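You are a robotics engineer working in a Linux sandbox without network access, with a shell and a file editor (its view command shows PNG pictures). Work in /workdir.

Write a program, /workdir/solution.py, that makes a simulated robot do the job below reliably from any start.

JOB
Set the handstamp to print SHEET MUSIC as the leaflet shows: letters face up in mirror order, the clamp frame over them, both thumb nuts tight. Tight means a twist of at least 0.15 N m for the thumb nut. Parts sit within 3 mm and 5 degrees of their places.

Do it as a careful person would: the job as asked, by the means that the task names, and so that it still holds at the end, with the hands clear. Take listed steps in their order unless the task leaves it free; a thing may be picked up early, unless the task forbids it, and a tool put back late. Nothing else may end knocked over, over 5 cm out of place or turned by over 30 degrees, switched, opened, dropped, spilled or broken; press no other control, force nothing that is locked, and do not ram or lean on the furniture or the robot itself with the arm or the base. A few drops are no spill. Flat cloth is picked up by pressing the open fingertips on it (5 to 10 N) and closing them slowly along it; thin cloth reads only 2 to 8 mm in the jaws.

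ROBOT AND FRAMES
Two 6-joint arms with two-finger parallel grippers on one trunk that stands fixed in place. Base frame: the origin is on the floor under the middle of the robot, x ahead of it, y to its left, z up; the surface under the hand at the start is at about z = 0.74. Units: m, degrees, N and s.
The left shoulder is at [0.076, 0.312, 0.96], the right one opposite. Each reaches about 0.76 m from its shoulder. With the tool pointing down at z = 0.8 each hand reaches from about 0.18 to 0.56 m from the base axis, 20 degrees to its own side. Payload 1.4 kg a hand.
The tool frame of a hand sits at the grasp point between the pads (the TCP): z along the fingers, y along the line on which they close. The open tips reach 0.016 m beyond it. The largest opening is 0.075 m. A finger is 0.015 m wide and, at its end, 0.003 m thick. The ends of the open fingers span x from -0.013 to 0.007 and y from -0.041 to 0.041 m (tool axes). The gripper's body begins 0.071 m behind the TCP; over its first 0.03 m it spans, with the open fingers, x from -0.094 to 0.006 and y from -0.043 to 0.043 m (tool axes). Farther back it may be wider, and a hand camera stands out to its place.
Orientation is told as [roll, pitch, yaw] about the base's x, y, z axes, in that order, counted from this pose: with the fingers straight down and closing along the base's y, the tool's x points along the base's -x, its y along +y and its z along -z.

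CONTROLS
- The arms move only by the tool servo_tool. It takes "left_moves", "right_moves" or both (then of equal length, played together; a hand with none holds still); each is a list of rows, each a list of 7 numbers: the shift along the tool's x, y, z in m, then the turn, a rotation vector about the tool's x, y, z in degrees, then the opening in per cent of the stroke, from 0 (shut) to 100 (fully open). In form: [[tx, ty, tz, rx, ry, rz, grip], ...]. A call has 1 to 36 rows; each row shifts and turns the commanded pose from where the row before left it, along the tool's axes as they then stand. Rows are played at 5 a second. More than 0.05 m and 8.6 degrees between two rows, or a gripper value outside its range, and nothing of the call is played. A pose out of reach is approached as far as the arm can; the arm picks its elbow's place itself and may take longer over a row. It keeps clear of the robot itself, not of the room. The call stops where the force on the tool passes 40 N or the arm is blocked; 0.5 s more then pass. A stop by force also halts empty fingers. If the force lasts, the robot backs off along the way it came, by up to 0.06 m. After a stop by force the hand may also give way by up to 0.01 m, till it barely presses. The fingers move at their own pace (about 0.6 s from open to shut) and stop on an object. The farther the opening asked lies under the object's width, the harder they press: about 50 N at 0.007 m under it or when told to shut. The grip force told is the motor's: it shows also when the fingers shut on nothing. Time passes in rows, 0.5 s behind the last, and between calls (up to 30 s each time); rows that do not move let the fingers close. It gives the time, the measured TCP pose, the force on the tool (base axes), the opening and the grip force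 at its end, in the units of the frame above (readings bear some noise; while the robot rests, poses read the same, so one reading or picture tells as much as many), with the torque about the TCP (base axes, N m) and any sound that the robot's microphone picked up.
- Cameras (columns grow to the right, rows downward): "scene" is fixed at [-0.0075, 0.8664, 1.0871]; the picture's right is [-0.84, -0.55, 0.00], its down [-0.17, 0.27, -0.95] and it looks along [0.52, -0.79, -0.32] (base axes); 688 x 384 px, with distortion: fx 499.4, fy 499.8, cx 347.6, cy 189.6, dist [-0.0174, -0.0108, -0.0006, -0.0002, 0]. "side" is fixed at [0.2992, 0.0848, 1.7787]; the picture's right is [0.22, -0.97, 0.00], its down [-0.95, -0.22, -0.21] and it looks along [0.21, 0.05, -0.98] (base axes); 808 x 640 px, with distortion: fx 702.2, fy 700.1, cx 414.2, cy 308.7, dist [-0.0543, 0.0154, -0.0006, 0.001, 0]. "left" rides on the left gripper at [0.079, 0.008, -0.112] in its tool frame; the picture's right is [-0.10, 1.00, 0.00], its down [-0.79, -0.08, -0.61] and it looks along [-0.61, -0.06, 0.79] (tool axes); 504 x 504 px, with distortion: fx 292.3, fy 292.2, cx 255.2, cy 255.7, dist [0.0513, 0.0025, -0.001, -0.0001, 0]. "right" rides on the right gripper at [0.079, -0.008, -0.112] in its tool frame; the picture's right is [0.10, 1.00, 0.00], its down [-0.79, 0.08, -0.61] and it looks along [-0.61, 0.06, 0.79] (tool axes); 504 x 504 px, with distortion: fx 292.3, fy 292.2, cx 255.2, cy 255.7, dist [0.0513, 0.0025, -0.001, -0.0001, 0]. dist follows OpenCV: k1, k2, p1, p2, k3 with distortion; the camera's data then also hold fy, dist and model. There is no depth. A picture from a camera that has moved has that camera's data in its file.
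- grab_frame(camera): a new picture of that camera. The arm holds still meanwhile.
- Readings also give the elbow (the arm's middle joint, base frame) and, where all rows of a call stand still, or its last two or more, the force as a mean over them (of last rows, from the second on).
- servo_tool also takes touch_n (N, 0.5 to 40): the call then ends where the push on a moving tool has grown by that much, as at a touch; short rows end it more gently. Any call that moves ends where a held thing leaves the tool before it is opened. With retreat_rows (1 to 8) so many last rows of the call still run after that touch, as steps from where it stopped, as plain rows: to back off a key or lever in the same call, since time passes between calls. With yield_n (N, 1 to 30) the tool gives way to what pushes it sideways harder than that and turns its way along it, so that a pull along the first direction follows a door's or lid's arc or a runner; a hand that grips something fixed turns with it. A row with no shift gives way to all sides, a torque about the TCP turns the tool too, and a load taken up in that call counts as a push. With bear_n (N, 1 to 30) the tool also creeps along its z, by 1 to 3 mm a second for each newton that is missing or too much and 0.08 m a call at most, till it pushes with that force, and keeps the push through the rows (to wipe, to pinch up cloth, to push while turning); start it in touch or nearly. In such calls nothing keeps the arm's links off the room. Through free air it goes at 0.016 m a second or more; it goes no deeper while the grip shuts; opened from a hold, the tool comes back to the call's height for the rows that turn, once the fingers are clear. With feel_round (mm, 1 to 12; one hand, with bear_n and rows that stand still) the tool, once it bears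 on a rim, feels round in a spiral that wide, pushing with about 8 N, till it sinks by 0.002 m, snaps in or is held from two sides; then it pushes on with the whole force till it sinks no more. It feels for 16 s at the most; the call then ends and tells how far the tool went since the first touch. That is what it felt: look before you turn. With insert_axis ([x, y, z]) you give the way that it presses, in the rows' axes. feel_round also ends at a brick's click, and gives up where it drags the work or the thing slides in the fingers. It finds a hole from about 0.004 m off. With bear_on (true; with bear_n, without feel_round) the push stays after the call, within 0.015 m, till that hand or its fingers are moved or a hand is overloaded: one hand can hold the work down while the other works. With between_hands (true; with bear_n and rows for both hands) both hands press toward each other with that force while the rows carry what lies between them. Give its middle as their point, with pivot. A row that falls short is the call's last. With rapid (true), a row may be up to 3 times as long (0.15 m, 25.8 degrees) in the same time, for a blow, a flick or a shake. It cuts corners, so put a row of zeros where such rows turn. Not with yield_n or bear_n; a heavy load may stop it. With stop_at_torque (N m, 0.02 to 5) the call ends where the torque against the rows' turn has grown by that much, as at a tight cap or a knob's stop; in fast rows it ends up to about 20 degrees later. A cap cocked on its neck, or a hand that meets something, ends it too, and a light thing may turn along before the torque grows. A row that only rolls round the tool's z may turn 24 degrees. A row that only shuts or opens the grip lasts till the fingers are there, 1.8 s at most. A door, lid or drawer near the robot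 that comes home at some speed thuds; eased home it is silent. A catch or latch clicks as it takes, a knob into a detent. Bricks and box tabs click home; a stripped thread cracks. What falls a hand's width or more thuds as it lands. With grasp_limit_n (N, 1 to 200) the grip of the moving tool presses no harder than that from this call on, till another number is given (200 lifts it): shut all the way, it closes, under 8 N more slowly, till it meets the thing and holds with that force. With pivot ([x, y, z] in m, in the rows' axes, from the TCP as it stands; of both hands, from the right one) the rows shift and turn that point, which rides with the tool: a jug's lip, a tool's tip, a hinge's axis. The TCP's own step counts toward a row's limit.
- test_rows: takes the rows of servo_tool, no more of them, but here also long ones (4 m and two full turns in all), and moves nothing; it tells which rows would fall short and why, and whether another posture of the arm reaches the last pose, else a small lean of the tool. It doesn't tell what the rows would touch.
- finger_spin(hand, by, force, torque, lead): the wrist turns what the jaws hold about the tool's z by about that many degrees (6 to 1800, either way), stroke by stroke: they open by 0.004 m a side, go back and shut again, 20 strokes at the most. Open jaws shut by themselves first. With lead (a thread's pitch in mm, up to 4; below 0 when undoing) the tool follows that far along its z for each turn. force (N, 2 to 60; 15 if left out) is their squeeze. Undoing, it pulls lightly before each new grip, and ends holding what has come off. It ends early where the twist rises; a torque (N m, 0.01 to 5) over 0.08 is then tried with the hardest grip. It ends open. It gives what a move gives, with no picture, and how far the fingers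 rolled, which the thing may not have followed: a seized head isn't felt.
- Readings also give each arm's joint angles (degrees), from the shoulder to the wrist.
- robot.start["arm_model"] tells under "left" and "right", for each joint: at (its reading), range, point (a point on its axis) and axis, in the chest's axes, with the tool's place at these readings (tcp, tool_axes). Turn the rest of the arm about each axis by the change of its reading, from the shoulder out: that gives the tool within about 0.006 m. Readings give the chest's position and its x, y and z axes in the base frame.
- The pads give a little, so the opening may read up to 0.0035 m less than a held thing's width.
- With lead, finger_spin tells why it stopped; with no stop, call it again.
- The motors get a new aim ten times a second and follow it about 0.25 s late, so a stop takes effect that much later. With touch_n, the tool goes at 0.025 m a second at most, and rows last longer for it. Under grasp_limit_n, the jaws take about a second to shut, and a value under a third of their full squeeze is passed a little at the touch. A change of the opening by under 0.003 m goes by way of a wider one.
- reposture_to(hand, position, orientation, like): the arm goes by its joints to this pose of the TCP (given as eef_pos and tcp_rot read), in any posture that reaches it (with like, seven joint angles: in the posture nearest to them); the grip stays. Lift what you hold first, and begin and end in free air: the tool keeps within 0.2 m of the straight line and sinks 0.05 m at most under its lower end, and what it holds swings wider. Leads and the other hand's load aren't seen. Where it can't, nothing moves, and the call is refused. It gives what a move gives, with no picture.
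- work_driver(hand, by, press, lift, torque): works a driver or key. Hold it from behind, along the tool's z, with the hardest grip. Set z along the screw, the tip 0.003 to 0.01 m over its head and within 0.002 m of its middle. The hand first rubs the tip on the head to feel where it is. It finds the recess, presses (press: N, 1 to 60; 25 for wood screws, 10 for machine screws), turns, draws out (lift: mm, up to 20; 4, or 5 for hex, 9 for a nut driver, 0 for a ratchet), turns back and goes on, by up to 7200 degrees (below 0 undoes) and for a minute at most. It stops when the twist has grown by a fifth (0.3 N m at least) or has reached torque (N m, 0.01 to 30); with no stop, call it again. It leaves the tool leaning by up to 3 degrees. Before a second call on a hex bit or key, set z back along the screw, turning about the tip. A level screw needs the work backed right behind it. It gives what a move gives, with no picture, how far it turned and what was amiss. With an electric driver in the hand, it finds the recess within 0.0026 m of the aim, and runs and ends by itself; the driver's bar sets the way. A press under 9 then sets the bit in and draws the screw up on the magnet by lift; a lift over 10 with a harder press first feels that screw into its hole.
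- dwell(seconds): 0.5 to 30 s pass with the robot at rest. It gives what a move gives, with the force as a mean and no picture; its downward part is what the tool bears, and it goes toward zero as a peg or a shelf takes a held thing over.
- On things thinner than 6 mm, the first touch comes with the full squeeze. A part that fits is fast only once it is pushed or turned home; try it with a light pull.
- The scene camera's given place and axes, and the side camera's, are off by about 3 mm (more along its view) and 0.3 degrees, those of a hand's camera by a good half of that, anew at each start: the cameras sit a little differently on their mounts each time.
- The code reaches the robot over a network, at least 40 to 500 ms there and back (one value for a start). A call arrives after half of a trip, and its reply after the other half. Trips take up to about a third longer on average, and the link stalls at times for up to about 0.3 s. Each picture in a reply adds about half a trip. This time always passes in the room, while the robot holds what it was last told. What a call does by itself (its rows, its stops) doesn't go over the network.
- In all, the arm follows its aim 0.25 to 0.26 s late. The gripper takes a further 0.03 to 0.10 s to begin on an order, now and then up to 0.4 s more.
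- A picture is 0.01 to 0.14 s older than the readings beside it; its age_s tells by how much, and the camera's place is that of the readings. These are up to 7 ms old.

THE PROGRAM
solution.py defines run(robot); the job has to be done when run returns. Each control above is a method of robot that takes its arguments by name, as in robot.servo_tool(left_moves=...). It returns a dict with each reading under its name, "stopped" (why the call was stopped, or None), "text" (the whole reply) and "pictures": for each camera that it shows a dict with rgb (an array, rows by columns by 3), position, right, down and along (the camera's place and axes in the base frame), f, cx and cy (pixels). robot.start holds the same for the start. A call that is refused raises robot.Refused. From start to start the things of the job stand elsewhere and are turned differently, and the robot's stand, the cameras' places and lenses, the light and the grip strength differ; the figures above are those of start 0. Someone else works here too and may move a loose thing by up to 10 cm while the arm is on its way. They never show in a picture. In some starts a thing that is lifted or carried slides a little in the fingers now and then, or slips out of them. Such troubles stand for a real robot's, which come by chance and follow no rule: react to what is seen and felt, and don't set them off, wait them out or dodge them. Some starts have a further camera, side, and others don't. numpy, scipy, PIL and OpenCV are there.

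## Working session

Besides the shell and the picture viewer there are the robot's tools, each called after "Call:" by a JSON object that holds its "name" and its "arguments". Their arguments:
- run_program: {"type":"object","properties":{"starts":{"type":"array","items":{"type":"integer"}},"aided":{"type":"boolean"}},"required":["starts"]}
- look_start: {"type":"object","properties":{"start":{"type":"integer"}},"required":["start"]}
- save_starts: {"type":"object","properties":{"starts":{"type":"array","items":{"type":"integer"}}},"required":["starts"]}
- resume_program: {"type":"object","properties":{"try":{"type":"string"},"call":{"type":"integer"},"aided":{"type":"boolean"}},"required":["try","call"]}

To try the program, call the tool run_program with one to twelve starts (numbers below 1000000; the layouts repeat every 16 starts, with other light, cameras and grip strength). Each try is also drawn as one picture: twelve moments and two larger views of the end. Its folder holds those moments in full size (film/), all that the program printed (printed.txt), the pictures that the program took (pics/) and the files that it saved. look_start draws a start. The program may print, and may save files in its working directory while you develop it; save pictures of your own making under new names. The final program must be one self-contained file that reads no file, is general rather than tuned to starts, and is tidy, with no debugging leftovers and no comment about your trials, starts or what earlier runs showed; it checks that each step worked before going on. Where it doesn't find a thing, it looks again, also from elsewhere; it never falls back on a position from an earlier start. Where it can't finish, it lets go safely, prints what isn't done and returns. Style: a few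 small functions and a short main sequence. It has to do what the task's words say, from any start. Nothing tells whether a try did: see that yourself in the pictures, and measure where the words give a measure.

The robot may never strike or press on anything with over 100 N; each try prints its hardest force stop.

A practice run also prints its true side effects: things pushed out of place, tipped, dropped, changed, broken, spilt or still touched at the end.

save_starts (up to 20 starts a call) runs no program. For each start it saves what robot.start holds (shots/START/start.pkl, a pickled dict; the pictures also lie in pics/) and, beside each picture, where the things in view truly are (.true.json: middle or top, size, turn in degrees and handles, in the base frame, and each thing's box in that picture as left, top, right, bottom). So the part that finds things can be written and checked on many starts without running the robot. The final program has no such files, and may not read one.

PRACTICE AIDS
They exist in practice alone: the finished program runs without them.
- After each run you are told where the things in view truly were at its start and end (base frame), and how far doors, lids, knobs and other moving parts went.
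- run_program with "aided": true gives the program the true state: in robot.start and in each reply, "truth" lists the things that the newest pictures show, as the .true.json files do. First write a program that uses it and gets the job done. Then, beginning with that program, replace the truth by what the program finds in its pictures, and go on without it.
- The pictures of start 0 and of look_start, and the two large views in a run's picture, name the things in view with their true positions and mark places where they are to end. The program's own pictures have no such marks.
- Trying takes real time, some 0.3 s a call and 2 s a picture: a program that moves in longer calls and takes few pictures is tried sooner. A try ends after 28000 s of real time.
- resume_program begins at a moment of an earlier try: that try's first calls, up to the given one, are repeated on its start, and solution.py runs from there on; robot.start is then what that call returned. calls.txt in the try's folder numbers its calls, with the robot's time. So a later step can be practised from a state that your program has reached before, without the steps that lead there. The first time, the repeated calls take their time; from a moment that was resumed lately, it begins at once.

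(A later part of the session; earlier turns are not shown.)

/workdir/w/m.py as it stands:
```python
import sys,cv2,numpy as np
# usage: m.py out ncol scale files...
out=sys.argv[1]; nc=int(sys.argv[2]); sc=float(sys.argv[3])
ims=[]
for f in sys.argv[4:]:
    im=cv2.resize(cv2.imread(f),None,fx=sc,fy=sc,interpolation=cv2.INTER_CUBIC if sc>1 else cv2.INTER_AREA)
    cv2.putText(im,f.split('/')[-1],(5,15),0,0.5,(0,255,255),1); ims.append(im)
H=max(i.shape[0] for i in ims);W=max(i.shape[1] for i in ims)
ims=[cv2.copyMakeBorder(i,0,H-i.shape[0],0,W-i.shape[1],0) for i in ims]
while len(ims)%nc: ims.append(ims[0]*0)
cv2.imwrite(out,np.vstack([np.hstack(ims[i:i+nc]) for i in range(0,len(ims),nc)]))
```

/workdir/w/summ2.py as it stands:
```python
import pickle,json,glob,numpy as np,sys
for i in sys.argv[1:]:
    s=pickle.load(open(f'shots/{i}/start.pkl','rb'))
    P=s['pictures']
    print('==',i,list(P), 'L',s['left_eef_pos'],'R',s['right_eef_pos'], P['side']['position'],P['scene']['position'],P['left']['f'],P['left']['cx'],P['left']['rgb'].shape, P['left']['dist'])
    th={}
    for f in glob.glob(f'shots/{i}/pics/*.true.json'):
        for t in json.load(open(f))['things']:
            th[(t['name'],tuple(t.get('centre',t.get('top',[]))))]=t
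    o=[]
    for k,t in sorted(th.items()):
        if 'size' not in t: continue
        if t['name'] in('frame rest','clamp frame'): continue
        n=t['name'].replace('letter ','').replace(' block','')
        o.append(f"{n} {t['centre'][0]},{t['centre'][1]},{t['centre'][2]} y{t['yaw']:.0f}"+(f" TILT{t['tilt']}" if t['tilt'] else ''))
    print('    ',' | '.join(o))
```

View /workdir/w/a.png

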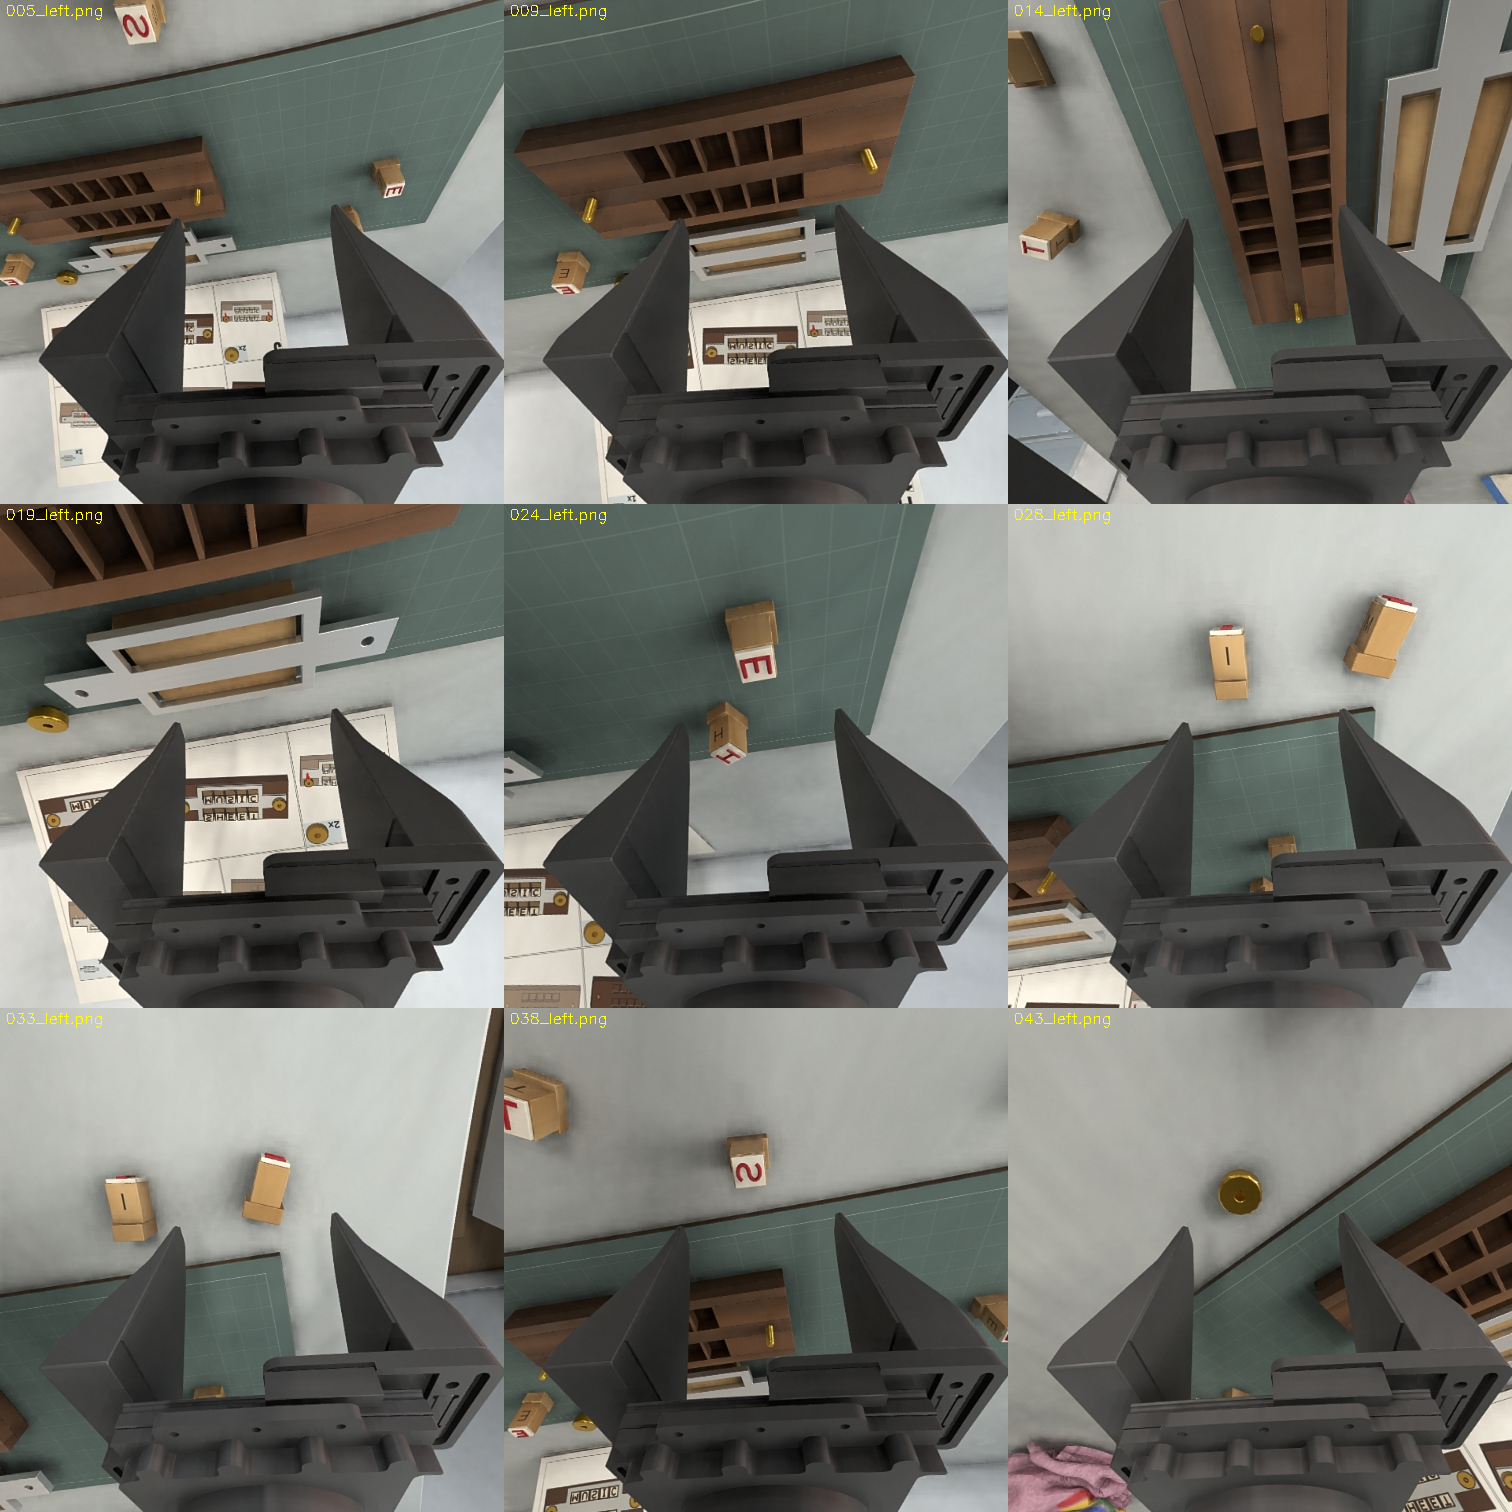

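```bash
cd /workdir; cat > w/crop.py <<'E'
import sys,cv2,numpy as np
# usage: crop.py out ncol outsize  file:x:y:half ...
out=sys.argv[1]; nc=int(sys.argv[2]); S=int(sys.argv[3]); ims=[]
for a in sys.argv[4:]:
    f,x,y,h=a.split(':'); x,y,h=int(x),int(y),int(h)
    im=cv2.copyMakeBorder(cv2.imread(f),h,h,h,h,0)[y:y+2*h,x:x+2*h]
    ims.append(cv2.resize(im,(S,S),interpolation=cv2.INTER_CUBIC))
while len(ims)%nc: ims.append(ims[0]*0)
cv2.imwrite(out,np.vstack([np.hstack(ims[i:i+nc]) for i in range(0,len(ims),nc)]))
E
P=runs/004_start0/pics; python3 w/crop.py w/a.png 3 480 $P/024_left.png:247:138:50 $P/024_left.png:224:228:40 $P/028_left.png:220:158:50 $P/028_left.png:372:133:50 $P/033_left.png:130:200:45 $P/038_left.png:40:95:45 $P/043_left.png:232:185:35 $P/019_left.png:210:295:50 $P/009_left.png:365:160:35
```

```text
(no output)
```

View /workdir/w/a.png

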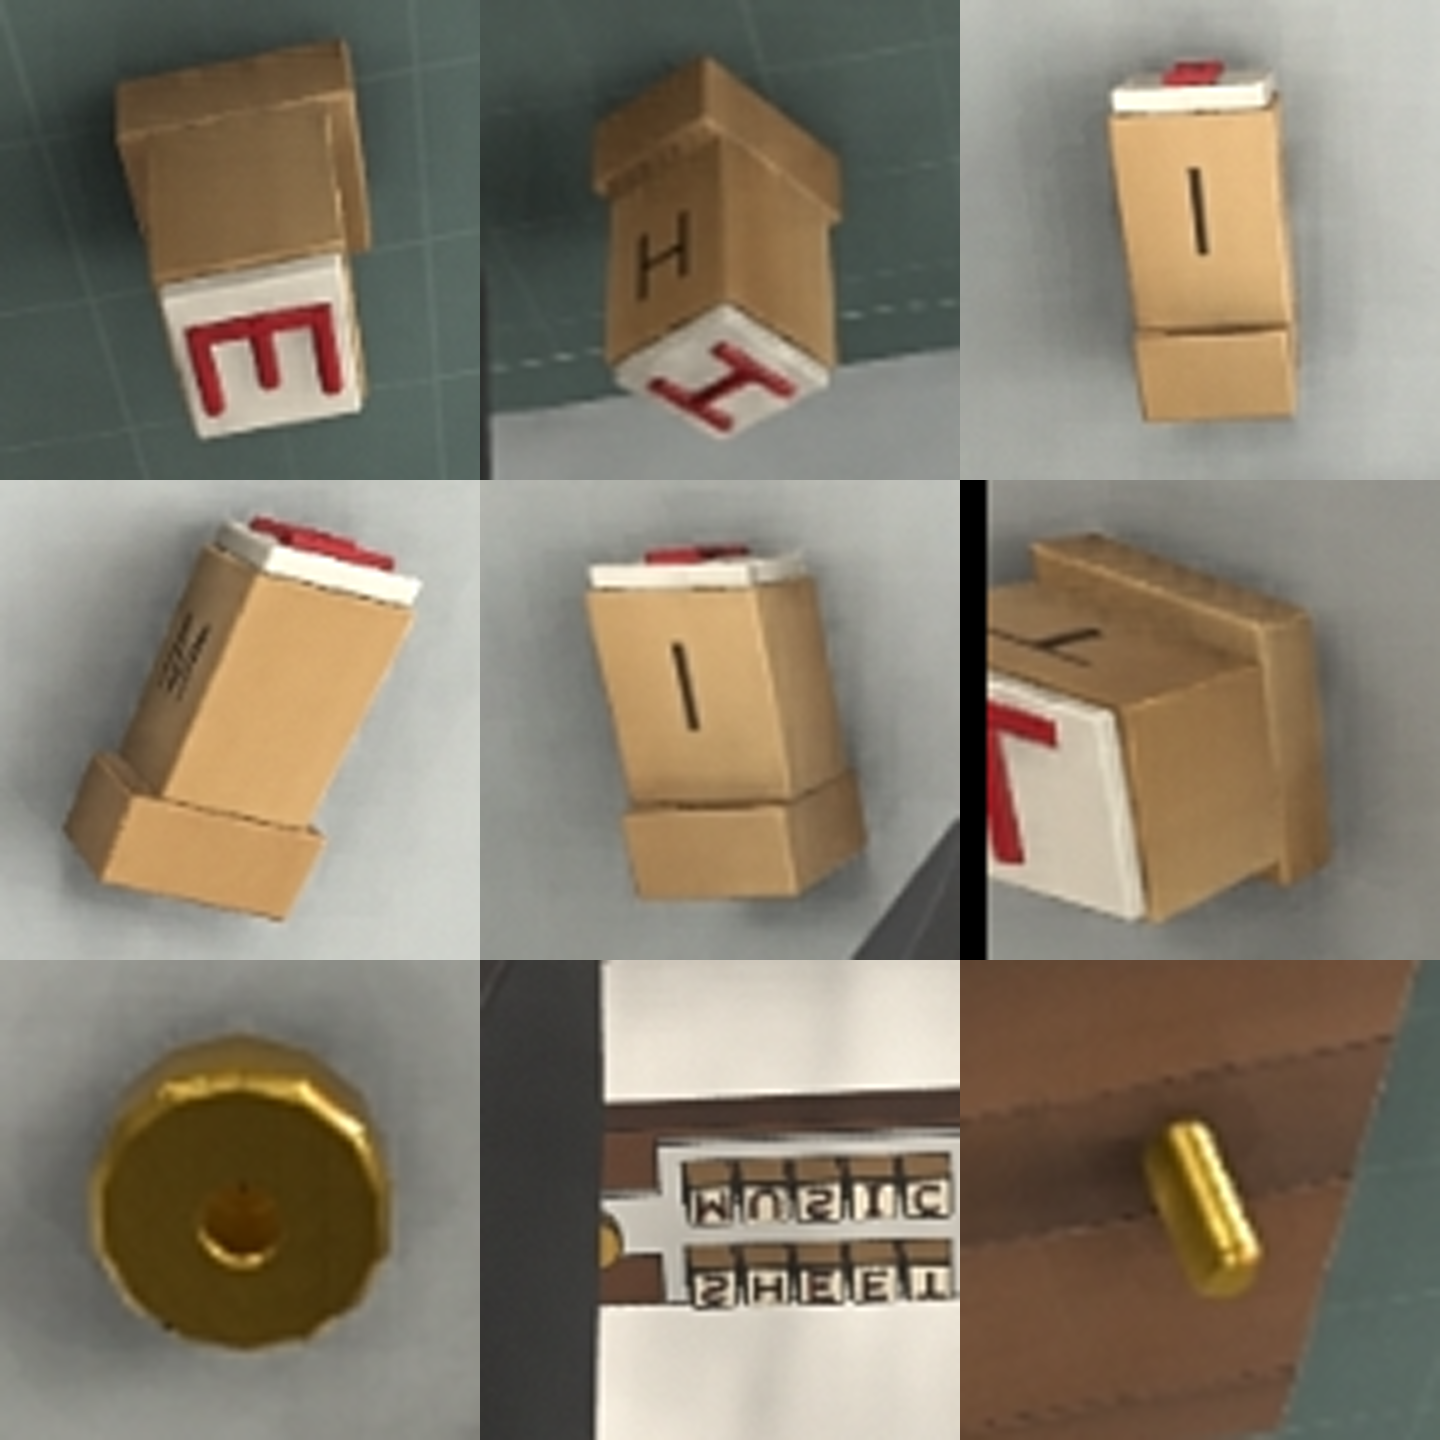

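```bash
cd /workdir
cat > w/kin.py <<'E'
import numpy as np
from scipy.spatial.transform import Rotation as Rot
R0=np.diag([-1.,1,-1])
def rpy(r): return Rot.from_euler('xyz',r,degrees=True).as_matrix()@R0
def torpy(R): return Rot.from_matrix(R@R0).as_euler('xyz',degrees=True)
def T(R=np.eye(3),p=(0,0,0)):
    M=np.eye(4); M[:3,:3]=R; M[:3,3]=p; return M
def rot(v): return Rot.from_rotvec(v).as_matrix()
J=[0,1,3,4,5,6]
class Kin:
    def __init__(s,start,h):
        m=start['arm_model'][h]; c=np.array([0,0,0.96])
        s.at=np.array(m['at'])[J]; s.lim=np.array(m['range'])[J]
        s.pt=np.array(m['point'])[J]+c; s.ax=np.array(m['axis'])[J]; s.ax/=np.linalg.norm(s.ax,axis=1)[:,None]
        s.home=T(Rot.from_matrix(np.array(m['tool_axes']).T).as_matrix(),np.array(m['tcp'])+c)
    def fk(s,q,all=False):
        M=np.eye(4); P=[];A=[];Ms=[]
        for p,a,d in zip(s.pt,s.ax,np.radians(np.asarray(q)-s.at)):
            P.append(M[:3,:3]@p+M[:3,3]); A.append(M[:3,:3]@a)
            R=rot(a*d); M=M@T(R,p-R@p); Ms.append(M)
        M=M@s.home
        return (M,np.array(P),np.array(A)) if all else M
    def ik(s,M,q):
        q=np.array(q,float)
        for it in range(60):
            C,P,A=s.fk(q,True)
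            e=np.r_[M[:3,3]-C[:3,3],0.2*Rot.from_matrix(M[:3,:3]@C[:3,:3].T).as_rotvec()]
            if np.linalg.norm(e)<1e-5: break
            Jm=np.vstack([np.cross(A,C[:3,3]-P).T,0.2*A.T])
            d=np.degrees(np.linalg.solve(Jm.T@Jm+1e-5*np.eye(6),Jm.T@e))
            q=np.clip(q+d*min(1,20/np.abs(d).max()),s.lim[:,0],s.lim[:,1])
        return q,np.linalg.norm(e)
E
cat > w/ex.py <<'E'
import numpy as np, pickle
from kin import *
class X:
    def __init__(s,robot):
        s.robot=robot; s.r=robot.start; s.log=[('start',robot.start)]
        s.k={h:Kin(robot.start,h) for h in('left','right')} if 'arm_model' in robot.start else None
        s.g={'left':100,'right':100}
    def pose(s,h): return T(rpy(s.r[h+'_tcp_rot']),s.r[h+'_eef_pos'])
    def q(s,h): return np.array(s.r[h+'_joint angles'])[J]
    def show(s,h,tag=''):
        r=s.r; print(tag,r['t'],r[h+'_eef_pos'],r[h+'_tcp_rot'],r[h+'_ft_force'],s.q(h),r[h+'_opening'],r['stopped'])
    def rows(s,h,rows,**kw):
        s.r=s.robot.servo_tool(**{h+'_moves':[[float(v) for v in x] for x in rows]},**kw); s.log.append(('move',h,rows,s.r)); return s.r
    def go(s,h,M,g=None,step=0.03,**kw):
        if g is not None: s.g[h]=g
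        A=s.pose(h); Ra=A[:3,:3]; d=M[:3,3]-A[:3,3]
        w=Rot.from_matrix(Ra.T@M[:3,:3]).as_rotvec()
        n=int(max(np.linalg.norm(d)/step,np.degrees(np.linalg.norm(w))/7))+1
        rows=[[*((Ra@rot(w*i/n)).T@d/n),*np.degrees(w/n),s.g[h]] for i in range(n)]
        return s.rows(h,rows,**kw)
    def pic(s,c):
        r=s.robot.grab_frame(camera=c); s.log.append(('pic',c,s.r,r)); return r['pictures'][c]
    def save(s): pickle.dump(s.log,open('log.pkl','wb'))
E
cat > solution.py <<'E'
import sys; sys.path.insert(0,'/workdir/w')
from ex import *
def run(robot):
    x=X(robot); h='left'
    x.go(h,T(rpy([0,0,-90]),[0.47,0.17,0.83])); x.show(h)
    print('fk',x.k[h].fk(x.q(h))[:3,3])
    for ax,st in[(2,-0.001),(2,0.001),(0,0.001),(0,-0.001),(1,0.001),(1,-0.001)]:
        print('axis',ax,st)
        for k in range(10):
            row=[0,0,0,0,0,0,100]; row[ax]=st
            x.rows(h,[row]); x.show(h)
    x.go(h,T(rpy([0,0,0]),[0.40,0.2,0.95])); x.show(h)
    rng=np.random.default_rng(0)
    tgt=np.array([0.51,0.15,0.765])
    for h in('left','right'):
        n=0; k=x.k[h]
        cam=T(np.array([[-.1 if h=='left' else .1,1,0],[-.79,-.08 if h=='left' else .08,-.61],[-.61,-.06 if h=='left' else .06,.79]]).T,[.079,.008,-.112])
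        while n<22:
            R=rpy([rng.uniform(-25,25),rng.uniform(-25,25),rng.uniform(-100,100)])
            d=R@np.array([-0.25,0,0.97]); dist=rng.uniform(0.19,0.36)
            p=tgt-d*dist-R@cam[:3,3]+rng.normal(0,0.015,3)
            q,e=k.ik(T(R,p),k.at)
            if e>1e-4 or p[2]<0.84 or q[2]<35 or abs(q[5])>110 or abs(q[3])>84 or p[0]>0.56: continue
            x.go(h,T(R,p)); x.show(h,'V'); x.pic(h); n+=1
        x.go(h,k.home)
    x.save()
E
```

```text
(no output)
```

Call:
{"name": "run_program", "arguments": {"starts": [0], "aided": true}}

```text
start 0: the program ran to its end; ended at 191 s after 152 calls; force stops 0; side effects: none; picture: runs/005_start0/film.png
truly, at the start (base frame, m): letter s block middle [0.512, -0.151, 0.765], turned 113.0 degrees; letter h block middle [0.585, 0.402, 0.765], turned 119.0 degrees; letter e block middle [0.575, -0.025, 0.765], turned 79.0 degrees; letter e block middle [0.519, 0.431, 0.765], turned -180.0 degrees; letter t block middle [0.31, 0.15, 0.758], turned 62.0 degrees; letter m block middle [0.348, 0.508, 0.749], turned 7.0 degrees; letter u block middle [0.552, -0.196, 0.765], turned 3.0 degrees; letter s block middle [0.353, 0.251, 0.758], turned 176.0 degrees; letter i block middle [0.346, 0.425, 0.751], turned 83.0 degrees; letter c block middle [0.523, -0.113, 0.765], turned 100.0 degrees; clamp frame middle [0.587, 0.15, 0.764], turned -90.0 degrees; thumb nut middle [0.354, 0.047, 0.747], turned -29.0 degrees; thumb nut middle [0.623, 0.004, 0.754], turned 38.0 degrees; stamp mount middle [0.485, 0.15, 0.768], turned -90.0 degrees; stamp project board middle [0.515, 0.15, 0.743], turned -90.0 degrees
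truly, at the end (base frame, m): letter s block middle [0.512, -0.151, 0.765], turned 113.0 degrees; letter h block middle [0.585, 0.402, 0.765], turned 119.0 degrees; letter e block middle [0.575, -0.025, 0.765], turned 79.0 degrees; letter e block middle [0.519, 0.431, 0.765], turned -180.0 degrees; letter t block middle [0.31, 0.15, 0.758], turned 62.0 degrees; letter m block middle [0.348, 0.508, 0.749], turned 7.0 degrees; letter u block middle [0.552, -0.196, 0.765], turned 3.0 degrees; letter s block middle [0.353, 0.251, 0.758], turned 176.0 degrees; letter i block middle [0.346, 0.425, 0.751], turned 83.0 degrees; letter c block middle [0.523, -0.113, 0.765], turned 100.0 degrees; clamp frame middle [0.587, 0.15, 0.764], turned -90.0 degrees; thumb nut middle [0.354, 0.047, 0.747], turned -29.0 degrees; thumb nut middle [0.623, 0.004, 0.754], turned 38.0 degrees; stamp mount middle [0.485, 0.15, 0.768], turned -90.0 degrees; stamp project board middle [0.515, 0.15, 0.743], turned -90.0 degrees
-44.9] [6.2, 4.3, 2.2] [31.3 48.4 52.2 61.7 73.8 80.9] 0.075 None
V 116.9 [0.4617, 0.1077, 0.895] [21.9, -12.6, -46.3] [-8.0, -9.0, -2.8] [ 44.6  52.7  50.2  54.9 102.   86.1] 0.075 None
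V 119.6 [0.4104, 0.1431, 0.9224] [23.9, -17.5, -53.4] [-2.6, -6.6, -2.3] [ 54.1  51.5  46.3  63.  112.6  99.9] 0.075 None
V 122.5 [0.5081, 0.0831, 0.8673] [24.0, -20.1, -2.1] [8.1, 6.1, 1.3] [36.  59.7 45.  45.1 82.7 35.7] 0.075 None
V 125.9 [0.4269, 0.0698, 0.9457] [24.5, -20.8, -17.9] [4.0, 2.8, 0.8] [42.7 33.  74.3 41.2 94.5 54.7] 0.075 None
V 130.7 [0.4813, 0.0279, 0.9781] [-15.0, -24.2, 97.0] [4.2, 3.5, 1.3] [ 37.9  45.1  44.2  64.9  78.1 -53.1] 0.075 None
V 136.1 [0.4207, 0.1323, 0.9472] [25.2, -10.1, -52.0] [-5.0, -7.5, -3.0] [ 50.   46.1  51.3  59.3 104.2  96.8] 0.075 None
V 139.4 [0.4578, 0.0536, 0.9363] [12.8, -23.2, 23.1] [6.4, 5.4, 1.5] [38.5 48.2 47.9 58.3 83.6 14.2] 0.075 None
V 143.2 [0.4802, 0.0619, 0.8811] [15.9, 13.6, -69.6] [3.9, 2.9, 1.3] [ 33.7  47.6  65.8  47.8  81.  106.7] 0.075 None
V 147.1 [0.465, 0.0178, 0.9478] [21.1, -19.3, 15.6] [8.7, 3.7, 1.2] [32.  44.3 53.3 58.1 75.  16.1] 0.075 None
V 151.2 [0.4738, 0.0816, 0.8912] [18.9, 0.1, -42.8] [-1.8, -1.5, -0.1] [37.3 56.2 44.8 60.4 86.7 80.7] 0.075 None
V 153.6 [0.4899, 0.0753, 0.8647] [19.8, -14.3, -6.9] [8.9, 6.2, 1.2] [36.7 60.9 41.3 53.9 85.1 42.2] 0.075 None
V 156.2 [0.4753, 0.0943, 0.8762] [22.5, 3.1, -50.3] [8.3, 5.5, 1.2] [38.1 52.3 57.4 47.9 86.5 89.7] 0.075 None
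V 157.9 [0.4642, 0.0802, 0.8914] [19.7, 15.8, -63.3] [8.4, 6.3, 0.4] [ 35.4  44.8  70.2  42.7  78.3 103.8] 0.075 None
V 163.1 [0.4358, 0.0204, 0.9507] [21.3, -22.9, 23.6] [5.5, 4.2, 1.2] [34.  36.1 66.8 51.  73.  10. ] 0.075 None
V 166.5 [0.4945, 0.0942, 0.8475] [21.0, 20.5, -46.8] [-2.2, -1.3, 1.2] [31.9 66.8 40.6 54.4 67.  86.2] 0.075 None
V 169.2 [0.4353, 0.0987, 0.9331] [23.3, -20.8, -16.5] [9.0, 7.3, 1.5] [44.6 41.  63.6 44.9 95.4 55.3] 0.075 None
V 172.1 [0.4353, 0.1092, 0.9577] [16.2, -23.3, -15.9] [-8.7, -10.2, -4.2] [ 47.4  52.   36.6  65.9 102.3  57.1] 0.075 None
V 174.8 [0.5062, 0.0488, 0.873] [14.4, 22.4, -58.5] [-9.9, -3.2, 0.0] [27.3 61.7 43.8 60.5 67.3 91.5] 0.075 None
V 179.8 [0.4094, 0.1227, 0.9247] [15.5, -18.5, -36.7] [-7.2, -10.1, -3.1] [ 51.2  54.4  38.4  70.3 107.2  82.8] 0.075 None
V 184.8 [0.4326, 0.0647, 0.9557] [-21.6, -22.3, 86.5] [6.5, 6.8, 2.0] [ 48.5  37.   64.9  47.7  94.2 -34.8] 0.075 None
V 188.7 [0.4456, 0.0661, 0.9451] [23.9, -11.6, -7.8] [8.3, 6.5, 2.1] [37.4 45.2 53.1 56.7 81.1 44.8] 0.075 None
```

```bash
cd /workdir; head -70 $(ls -d runs/* | tail -1)/printed.txt | cut -c1-150
```

```text
 3.4 [0.4691, 0.1715, 0.8321] [0.3, -0.3, -89.6] [-7.6, 3.3, 0.4] [ 22.8  43.7  78.   57.8  89.9 -66.8] 0.075 None
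fk [0.46936977 0.17149849 0.83274668]
axis 2 -0.001
 4.3 [0.4691, 0.1713, 0.8323] [0.4, -0.3, -89.6] [-3.6, 0.6, -0.3] [ 22.8  43.7  78.   57.8  89.9 -66.8] 0.075 None
 5.1 [0.4702, 0.1712, 0.8335] [0.4, -0.3, -89.6] [-0.4, 0.9, 0.0] [ 22.8  43.9  77.5  58.2  89.9 -66.8] 0.075 None
 5.9 [0.4695, 0.1715, 0.8339] [0.2, -0.2, -89.6] [-2.5, 1.2, -0.4] [ 22.8  43.9  77.4  58.4  89.9 -66.8] 0.075 None
 6.8 [0.4694, 0.1714, 0.8341] [0.1, -0.2, -89.6] [-6.7, 3.9, -0.5] [ 22.8  43.9  77.3  58.6  89.9 -66.8] 0.075 None
 7.6 [0.4699, 0.1714, 0.8351] [0.2, -0.2, -89.7] [-2.7, 1.4, -0.2] [ 22.8  43.9  77.1  58.7  89.9 -66.9] 0.075 None
 8.4 [0.4706, 0.1707, 0.8368] [0.3, -0.2, -89.7] [-2.3, 2.3, -0.5] [ 22.8  43.9  76.7  59.1  89.9 -66.9] 0.075 None
 9.2 [0.4703, 0.1707, 0.8369] [0.2, -0.2, -89.7] [-1.3, 0.8, -0.6] [ 22.8  43.9  76.7  59.2  89.9 -66.9] 0.075 None
 10.2 [0.4697, 0.1715, 0.8371] [0.0, -0.1, -89.7] [-7.7, 2.2, -0.7] [ 22.8  43.9  76.6  59.4  89.9 -66.9] 0.075 None
 11.0 [0.4703, 0.1711, 0.8383] [0.0, -0.2, -89.7] [-2.7, 1.3, -0.7] [ 22.8  43.9  76.4  59.7  89.9 -66.9] 0.075 None
 11.8 [0.4702, 0.1711, 0.8386] [0.0, -0.1, -89.8] [-1.1, 0.1, -1.0] [ 22.8  43.8  76.4  59.7  89.9 -66.9] 0.075 None
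axis 2 0.001
 12.7 [0.47, 0.171, 0.8382] [0.0, -0.1, -89.8] [-1.2, 0.0, 0.2] [ 22.8  43.9  76.4  59.7  89.9 -66.9] 0.075 None
 13.5 [0.4698, 0.1709, 0.8382] [0.0, -0.1, -89.8] [2.9, -2.2, -0.6] [ 22.9  43.8  76.5  59.7  89.9 -66.9] 0.075 None
 14.3 [0.4698, 0.1707, 0.8381] [0.0, -0.1, -89.8] [2.8, -0.8, 0.5] [ 22.9  43.9  76.5  59.6  89.9 -66.9] 0.075 None
 15.2 [0.4705, 0.1714, 0.8374] [0.1, -0.2, -89.7] [3.1, -0.6, 0.9] [ 22.7  43.9  76.5  59.4  89.9 -67. ] 0.075 None
 16.0 [0.4696, 0.1702, 0.8367] [0.1, -0.2, -89.8] [1.0, -0.1, 1.2] [ 22.9  43.9  76.7  59.2  89.9 -66.9] 0.075 None
 16.9 [0.4703, 0.1703, 0.8365] [0.2, -0.2, -89.8] [-0.3, 0.5, 1.0] [ 22.9  43.9  76.7  59.1  89.9 -66.9] 0.075 None
 17.7 [0.4706, 0.1702, 0.836] [0.3, -0.3, -89.8] [-0.3, 0.6, 0.4] [ 22.9  43.9  76.8  58.9  89.9 -66.9] 0.075 None
 18.5 [0.4705, 0.1717, 0.8346] [0.2, -0.2, -89.7] [-6.2, 2.9, 0.1] [ 22.7  44.   77.   58.7  89.9 -67. ] 0.075 None
 19.4 [0.4702, 0.1702, 0.8338] [0.3, -0.3, -89.8] [0.0, -0.2, 0.4] [ 22.9  44.   77.1  58.5  89.9 -66.9] 0.075 None
 20.2 [0.4704, 0.1706, 0.833] [0.3, -0.3, -89.8] [5.1, -2.6, 0.8] [ 22.9  44.   77.3  58.2  89.9 -66.9] 0.075 None
axis 0 0.001
 21.0 [0.4693, 0.1722, 0.8322] [0.1, -0.2, -89.7] [7.3, -2.6, 0.5] [ 22.7  44.   77.6  58.2  89.9 -67. ] 0.075 None
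 21.9 [0.4691, 0.1712, 0.8313] [0.1, -0.2, -89.9] [3.4, -1.3, 0.1] [ 22.8  44.1  77.7  58.1  89.9 -67.1] 0.075 None
 22.7 [0.4692, 0.1717, 0.8313] [0.1, -0.2, -89.9] [1.4, 0.0, 0.9] [ 22.8  44.1  77.7  58.1  89.9 -67.1] 0.075 None
 23.5 [0.4693, 0.1725, 0.8311] [0.1, -0.2, -89.9] [1.9, -1.4, 1.6] [ 22.7  44.1  77.8  58.1  89.9 -67.2] 0.075 None
 24.4 [0.4684, 0.1738, 0.8298] [-0.1, -0.1, -89.9] [3.1, -1.8, -0.4] [ 22.6  44.   78.1  57.9  89.9 -67.3] 0.075 None
 25.2 [0.4688, 0.1747, 0.8296] [-0.1, -0.1, -89.9] [1.9, -1.2, 0.9] [ 22.4  44.1  78.1  57.9  89.9 -67.4] 0.075 None
 26.0 [0.4682, 0.1751, 0.8289] [-0.2, 0.0, -89.9] [1.9, -1.2, -0.3] [ 22.4  44.   78.3  57.8  89.9 -67.4] 0.075 None
 26.9 [0.4687, 0.1769, 0.8288] [-0.3, 0.0, -89.9] [2.5, -1.1, -0.1] [ 22.2  44.1  78.3  57.8  89.9 -67.7] 0.075 None
 27.7 [0.4687, 0.1785, 0.8284] [-0.3, 0.0, -89.8] [2.0, -1.1, 0.8] [ 22.   44.1  78.4  57.8  89.9 -67.8] 0.075 None
 28.5 [0.4682, 0.1793, 0.8276] [-0.4, 0.0, -89.8] [2.4, -1.5, 0.4] [ 22.   43.9  78.8  57.6  89.9 -67.9] 0.075 None
axis 0 -0.001
 29.4 [0.468, 0.1791, 0.8276] [-0.4, 0.0, -89.8] [4.2, -1.3, -0.8] [ 22.   44.   78.8  57.6  89.9 -67.8] 0.075 None
 30.2 [0.4674, 0.1781, 0.8274] [-0.4, 0.1, -89.9] [-6.2, 2.5, -0.9] [ 22.1  44.   78.8  57.6  89.9 -67.8] 0.075 None
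 31.0 [0.4677, 0.1781, 0.8278] [-0.4, 0.0, -89.9] [-0.4, -0.6, -0.6] [ 22.1  44.   78.8  57.6  89.9 -67.8] 0.075 None
 31.9 [0.4697, 0.1768, 0.8291] [0.0, -0.1, -90.0] [-1.3, 1.1, -1.1] [ 22.2  44.   78.4  57.6  89.9 -67.8] 0.075 None
 32.7 [0.4692, 0.1758, 0.8291] [0.0, -0.1, -90.0] [-1.6, 0.4, -0.3] [ 22.3  44.   78.4  57.6  89.9 -67.7] 0.075 None
 33.5 [0.47, 0.1764, 0.8303] [0.1, -0.2, -89.8] [4.5, -1.9, -0.6] [ 22.2  43.9  78.2  57.7  89.9 -67.7] 0.075 None
 34.4 [0.4698, 0.1747, 0.8306] [0.1, -0.2, -90.0] [-3.0, 1.3, -0.1] [ 22.4  44.   78.   57.9  89.9 -67.6] 0.075 None
 35.2 [0.4695, 0.173, 0.8304] [0.1, -0.2, -90.0] [-1.4, 1.0, 0.2] [ 22.6  44.   78.   57.8  89.9 -67.4] 0.075 None
 36.0 [0.4695, 0.1731, 0.8305] [0.1, -0.2, -90.0] [-1.6, 1.1, -1.2] [ 22.6  44.   78.   57.8  89.9 -67.4] 0.075 None
 36.9 [0.4691, 0.1714, 0.8307] [0.1, -0.2, -90.0] [-7.4, 4.1, -0.2] [ 22.8  44.1  77.8  57.9  89.9 -67.2] 0.075 None
axis 1 0.001
 37.7 [0.471, 0.1709, 0.8308] [0.2, -0.2, -90.1] [-2.6, 1.3, 1.9] [ 22.8  44.4  77.3  58.1  89.9 -67.2] 0.075 None
 38.5 [0.4716, 0.1704, 0.831] [0.2, -0.2, -90.0] [-3.1, 1.8, -0.7] [ 22.8  44.6  76.9  58.3  89.9 -67.2] 0.075 None
 39.4 [0.472, 0.1706, 0.8313] [0.3, -0.2, -90.0] [-2.9, 1.9, 0.4] [ 22.7  44.6  76.8  58.3  89.9 -67.3] 0.075 None
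 40.2 [0.4736, 0.1704, 0.8314] [0.2, -0.2, -90.0] [-4.7, 2.3, -0.1] [ 22.7  45.   76.1  58.6  89.9 -67.3] 0.075 None
 41.0 [0.4752, 0.1696, 0.8315] [0.3, -0.3, -90.0] [1.0, 0.6, -0.3] [ 22.7  45.3  75.5  58.8  89.9 -67.3] 0.075 None
 41.9 [0.4755, 0.1705, 0.831] [0.3, -0.2, -89.9] [-3.8, 2.2, -0.6] [ 22.6  45.4  75.4  58.9  89.9 -67.3] 0.075 None
 42.7 [0.4767, 0.1696, 0.8314] [0.3, -0.3, -89.9] [-2.3, 2.2, 1.0] [ 22.6  45.6  74.9  59.1  89.9 -67.3] 0.075 None
 43.5 [0.4774, 0.1695, 0.8305] [0.3, -0.2, -89.9] [-3.6, 1.4, 0.3] [ 22.6  45.9  74.6  59.2  89.9 -67.3] 0.075 None
 44.4 [0.4785, 0.1694, 0.8307] [0.3, -0.2, -89.9] [-2.4, 1.2, 0.4] [ 22.6  46.1  74.2  59.4  89.9 -67.3] 0.075 None
 45.2 [0.479, 0.1697, 0.8309] [0.3, -0.2, -89.9] [-3.4, 1.9, 0.4] [ 22.5  46.2  73.9  59.5  89.9 -67.3] 0.075 None
axis 1 -0.001
 46.1 [0.4792, 0.169, 0.8311] [0.4, -0.3, -89.9] [5.1, -1.6, 0.0] [ 22.6  46.2  73.9  59.4  89.9 -67.3] 0.075 None
 46.9 [0.4789, 0.169, 0.8309] [0.3, -0.3, -89.9] [1.1, -1.1, -0.2] [ 22.6  46.2  73.9  59.5  89.9 -67.3] 0.075 None
 47.8 [0.477, 0.1698, 0.8289] [0.0, -0.1, -89.9] [3.7, -0.2, -0.8] [ 22.6  46.2  74.5  59.3  89.9 -67.3] 0.075 None
 48.6 [0.4747, 0.1704, 0.827] [-0.4, 0.0, -90.0] [2.6, -1.5, -0.3] [ 22.7  46.2  75.   59.2  89.9 -67.3] 0.075 None
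 49.4 [0.4737, 0.1705, 0.8269] [-0.4, 0.0, -90.0] [4.3, -2.0, 0.3] [ 22.7  45.9  75.4  59.   89.9 -67.3] 0.075 None
 50.3 [0.4737, 0.1708, 0.8268] [-0.4, 0.0, -90.0] [2.8, -1.4, -0.7] [ 22.7  46.   75.4  59.   89.9 -67.3] 0.075 None
 51.1 [0.4725, 0.1706, 0.8277] [-0.4, 0.0, -90.0] [2.7, -0.5, 0.4] [ 22.8  45.5  75.9  58.9  89.9 -67.3] 0.075 None
 52.0 [0.4724, 0.1706, 0.8277] [-0.4, 0.0, -90.0] [2.2, -1.4, 0.1] [ 22.8  45.5  75.9  58.9  89.9 -67.3] 0.075 None
 52.8 [0.4711, 0.1706, 0.8271] [-0.3, 0.0, -90.1] [2.9, -0.8, 0.4] [ 22.8  45.3  76.6  58.5  89.9 -67.2] 0.075 None
 53.7 [0.4696, 0.1711, 0.8274] [-0.4, 0.0, -90.1] [3.3, -1.5, -0.1] [ 22.8  45.   77.   58.4  89.9 -67.2] 0.075 None
 56.9 [0.4006, 0.1971, 0.9501] [-0.1, -0.1, -0.3] [-3.4, 1.5, -1.8] [15.  28.4 75.8 75.7 89.9 14.7] 0.075 None
V 60.4 [0.4847, 0.1441, 0.8668] [7.2, -11.3, -91.1] [-7.4, 3.7, -0.7] [ 22.4  36.7  81.2  51.2  82.2 -67.3] 0.075 None
```

```bash
cd /workdir; cat > w/t1.py <<'E'
import sys,pickle; sys.path.insert(0,'w')
from kin import *
np.set_printoptions(precision=1,suppress=True,linewidth=150)
log=pickle.load(open('runs/005_start0/log.pkl','rb'))
st=log[0][1]
P=lambda r,h:T(rpy(r[h+'_tcp_rot']),r[h+'_eef_pos'])
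cmd={h:P(st,h) for h in('left','right')}; prev=dict(cmd)
for i,e in enumerate(log[1:]):
    if e[0]!='move': continue
    _,h,rows,r=e
    D=np.eye(4)
    for x in rows: D=D@T(rot(np.radians(x[3:6])),x[:3])
    cmd[h]=cmd[h]@D; M=P(r,h); C2=prev[h]@D; prev[h]=M
    if i>58 or i%5==0: print(i,h,'cum',(M-cmd[h])[:3,3]*1000,np.degrees(Rot.from_matrix(M[:3,:3]@cmd[h][:3,:3].T).as_rotvec()),'frommeas',(M-C2)[:3,3]*1000,np.degrees(Rot.from_matrix(M[:3,:3]@C2[:3,:3].T).as_rotvec()))
E
python3 w/t1.py | head -45
```

```text
0 left cum [-0.9  1.5  2.1] [-0.3 -0.3  0.4] frommeas [-0.9  1.5  2.1] [-0.3 -0.3  0.4]
5 left cum [-0.1  1.4  0.1] [-0.2 -0.2  0.3] frommeas [ 0.5 -0.   0. ] [ 0.  -0.1 -0.1]
10 left cum [ 0.2  1.1 -1.4] [-0.1 -0.   0.2] frommeas [-0.1 -0.  -0.7] [ 0.1  0.  -0.1]
15 left cum [-0.4  0.2  1.7] [-0.2 -0.1  0.2] frommeas [-0.9 -1.2  0.3] [ 0.   0.  -0.1]
20 left cum [0.4 0.6 3. ] [-0.3 -0.3  0.2] frommeas [0.2 0.4 0.2] [0. 0. 0.]
25 left cum [-1.6 -1.2 -0.2] [-0.1  0.1  0.1] frommeas [-0.9  0.3 -1.3] [ 0.1  0.2 -0. ]
30 left cum [-1.8 -0.7 -2.4] [-0.   0.4  0.2] frommeas [-0.5 -0.2 -0.8] [-0.   0.1  0. ]
35 left cum [-0.8  0.8 -0.9] [-0.1 -0.   0. ] frommeas [-0.5 -0.  -0. ] [0. 0. 0.]
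40 left cum [-0.9  1.4  0.7] [-0.2 -0.1  0. ] frommeas [-0.4 -0.7  0.2] [0. 0. 0.]
45 left cum [ 0.2 -0.4  1.5] [-0.3 -0.3  0. ] frommeas [ 0.6 -0.8  0.1] [-0.1 -0.1  0. ]
50 left cum [-1.  -0.3  0.9] [-0.2 -0.3  0.1] frommeas [-0.5  0.3  0.2] [0. 0. 0.]
55 left cum [-1.3  0.5 -3.1] [0.  0.4 0. ] frommeas [-0.   0.1 -0.1] [0. 0. 0.]
59 left cum [ 0.1  0.6 -2.9] [ 0.   0.3 -0.1] frommeas [-0.3  0.  -0.6] [-0.  -0.1 -0.1]
60 left cum [-0.4  1.1 -2.6] [ 0.   0.4 -0.1] frommeas [-0.5  0.5  0.3] [0.  0.1 0. ]
61 left cum [ 1.1 -1.7 -2. ] [-0.1  0.3 -0.4] frommeas [ 0.6 -2.9  0.1] [-0.1 -0.1 -0.3]
62 left cum [0.4 1.2 1.7] [ 0.1 -0.   0.4] frommeas [0.1 3.6 4. ] [ 0.2 -0.4  0.8]
64 left cum [-1.6  0.7 -5.9] [ 0.3  0.9 -0.6] frommeas [-1.6 -0.7 -7.7] [ 0.2  1.  -0.9]
66 left cum [ 0.3  1.6 -1.8] [-0.2  0.6  0.5] frommeas [1.9 0.5 3.5] [-0.6 -0.3  1.1]
68 left cum [-1.3  1.7  0.4] [-0.5  0.3  0.2] frommeas [-2.4  0.3  1.5] [-0.2 -0.3 -0.2]
70 left cum [-0.3 -0.9 -0.4] [ 0.  -0.1  0. ] frommeas [ 0.8 -2.9 -0.6] [ 0.5 -0.5 -0.2]
72 left cum [-1.6  0.2  2.6] [ 0.4  0.1 -0.4] frommeas [-1.5  1.   2.8] [ 0.4  0.3 -0.4]
74 left cum [-0.7  0.9  0.4] [-0.3  0.1  0.6] frommeas [ 1.1  0.4 -2.1] [-0.8 -0.1  1. ]
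76 left cum [ 0.  -1.9 -3.1] [ 0.4  0.1 -0.6] frommeas [ 1.8 -2.7 -2.9] [ 0.8  0.  -1.2]
78 left cum [-1.5  1.2  1.9] [-0.1 -0.3 -0.2] frommeas [-0.8  3.   5.5] [-0.5 -0.5  0.4]
80 left cum [-1.8 -0.8 -5.4] [0.1 0.6 0.3] frommeas [ 0.6 -2.3 -7. ] [0.1 0.9 0.5]
82 left cum [ 0.6 -0.4 -1.5] [ 0.6  0.7 -0.4] frommeas [2.3 0.4 3.7] [ 0.5  0.2 -0.7]
84 left cum [-2.6  0.7  0.5] [ 0.4 -0.1  0.1] frommeas [-3.5  0.8  1. ] [-0.2 -0.8  0.5]
86 left cum [0.6 0.8 0.3] [-0.2 -0.2 -0.2] frommeas [3.2 0.6 0.2] [-0.6 -0.2 -0.3]
88 left cum [-1.8  0.4  0.3] [-0.6 -0.   0.2] frommeas [-2.3  0.  -0.6] [-0.4  0.2  0.4]
90 left cum [-1.1  1.  -2. ] [0.6 0.1 0.1] frommeas [ 1.   0.1 -1.5] [ 1.2  0.2 -0.1]
92 left cum [-0.7  1.8  0.5] [-0.4 -0.  -0.5] frommeas [0.4 0.5 2.9] [-1.  -0.2 -0.6]
94 left cum [ 0.6 -0.2 -1.7] [ 0.6  0.3 -0.8] frommeas [ 0.7 -2.8 -1.7] [ 1.   0.4 -0.3]
96 left cum [-2.5  1.1 -1.8] [-0.4  0.2 -0.4] frommeas [-2.   1.5  0.8] [-0.9 -0.1  0.4]
98 left cum [-2.   0.7 -3.2] [0.4 0.8 0.2] frommeas [ 0.4 -0.1 -1.1] [0.8 0.5 0.6]
100 left cum [-0.8 -0.2  1.2] [ 0.3  0.1 -0.1] frommeas [ 1.2 -0.8  4.2] [-0.1 -0.6 -0.3]
102 left cum [-0.2  1.5 -1.5] [0.2 0.5 0.2] frommeas [ 0.5  1.7 -2.9] [-0.1  0.4  0.3]
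104 left cum [-1.4 -0.5  1.4] [ 0.  -0.1 -0.8] frommeas [-0.7 -2.4  3.8] [-0.1 -0.7 -0.9]
106 left cum [-0.3  1.8  1.6] [0.2 0.5 0.1] frommeas [-2.8 -0.9  0.4] [0.2 0.6 0.9]
107 right cum [-2.6  0.1  1.4] [-0.3  0.1  0.4] frommeas [-2.6  0.1  1.4] [-0.3  0.1  0.4]
109 right cum [ 0.8 -0.6  0.8] [0.3 0.1 0.1] frommeas [ 3.9 -0.4 -0.3] [ 0.6  0.  -0.3]
111 right cum [ 2.   0.2 -0.1] [0.2 0.2 0.4] frommeas [ 1.2  1.  -1.2] [-0.1  0.1  0.3]
113 right cum [-0.5  1.2  6.4] [ 0.3 -0.4 -0. ] frommeas [-2.7  0.1  7.2] [ 0.1 -0.6 -0.5]
115 right cum [4.6 2.5 0.5] [ 0.4 -0.3  0.3] frommeas [ 5.7  1.7 -5.2] [0.1 0.1 0.4]
117 right cum [ 0.3 -0.   1.7] [ 0.1 -0.3 -0.4] frommeas [-4.3 -2.6  1.1] [-0.3  0.  -0.7]
119 right cum [-0.1  0.2  2.9] [ 0.5 -0.3  0.4] frommeas [-1.3 -0.3  1.4] [ 0.4 -0.   0.8]
```

```bash
cd /workdir; python3 w/m.py w/a.png 4 0.75 $(ls runs/005_start0/pics/*_left.png | sed -n 2,13p)
```

```text
(no output)
```

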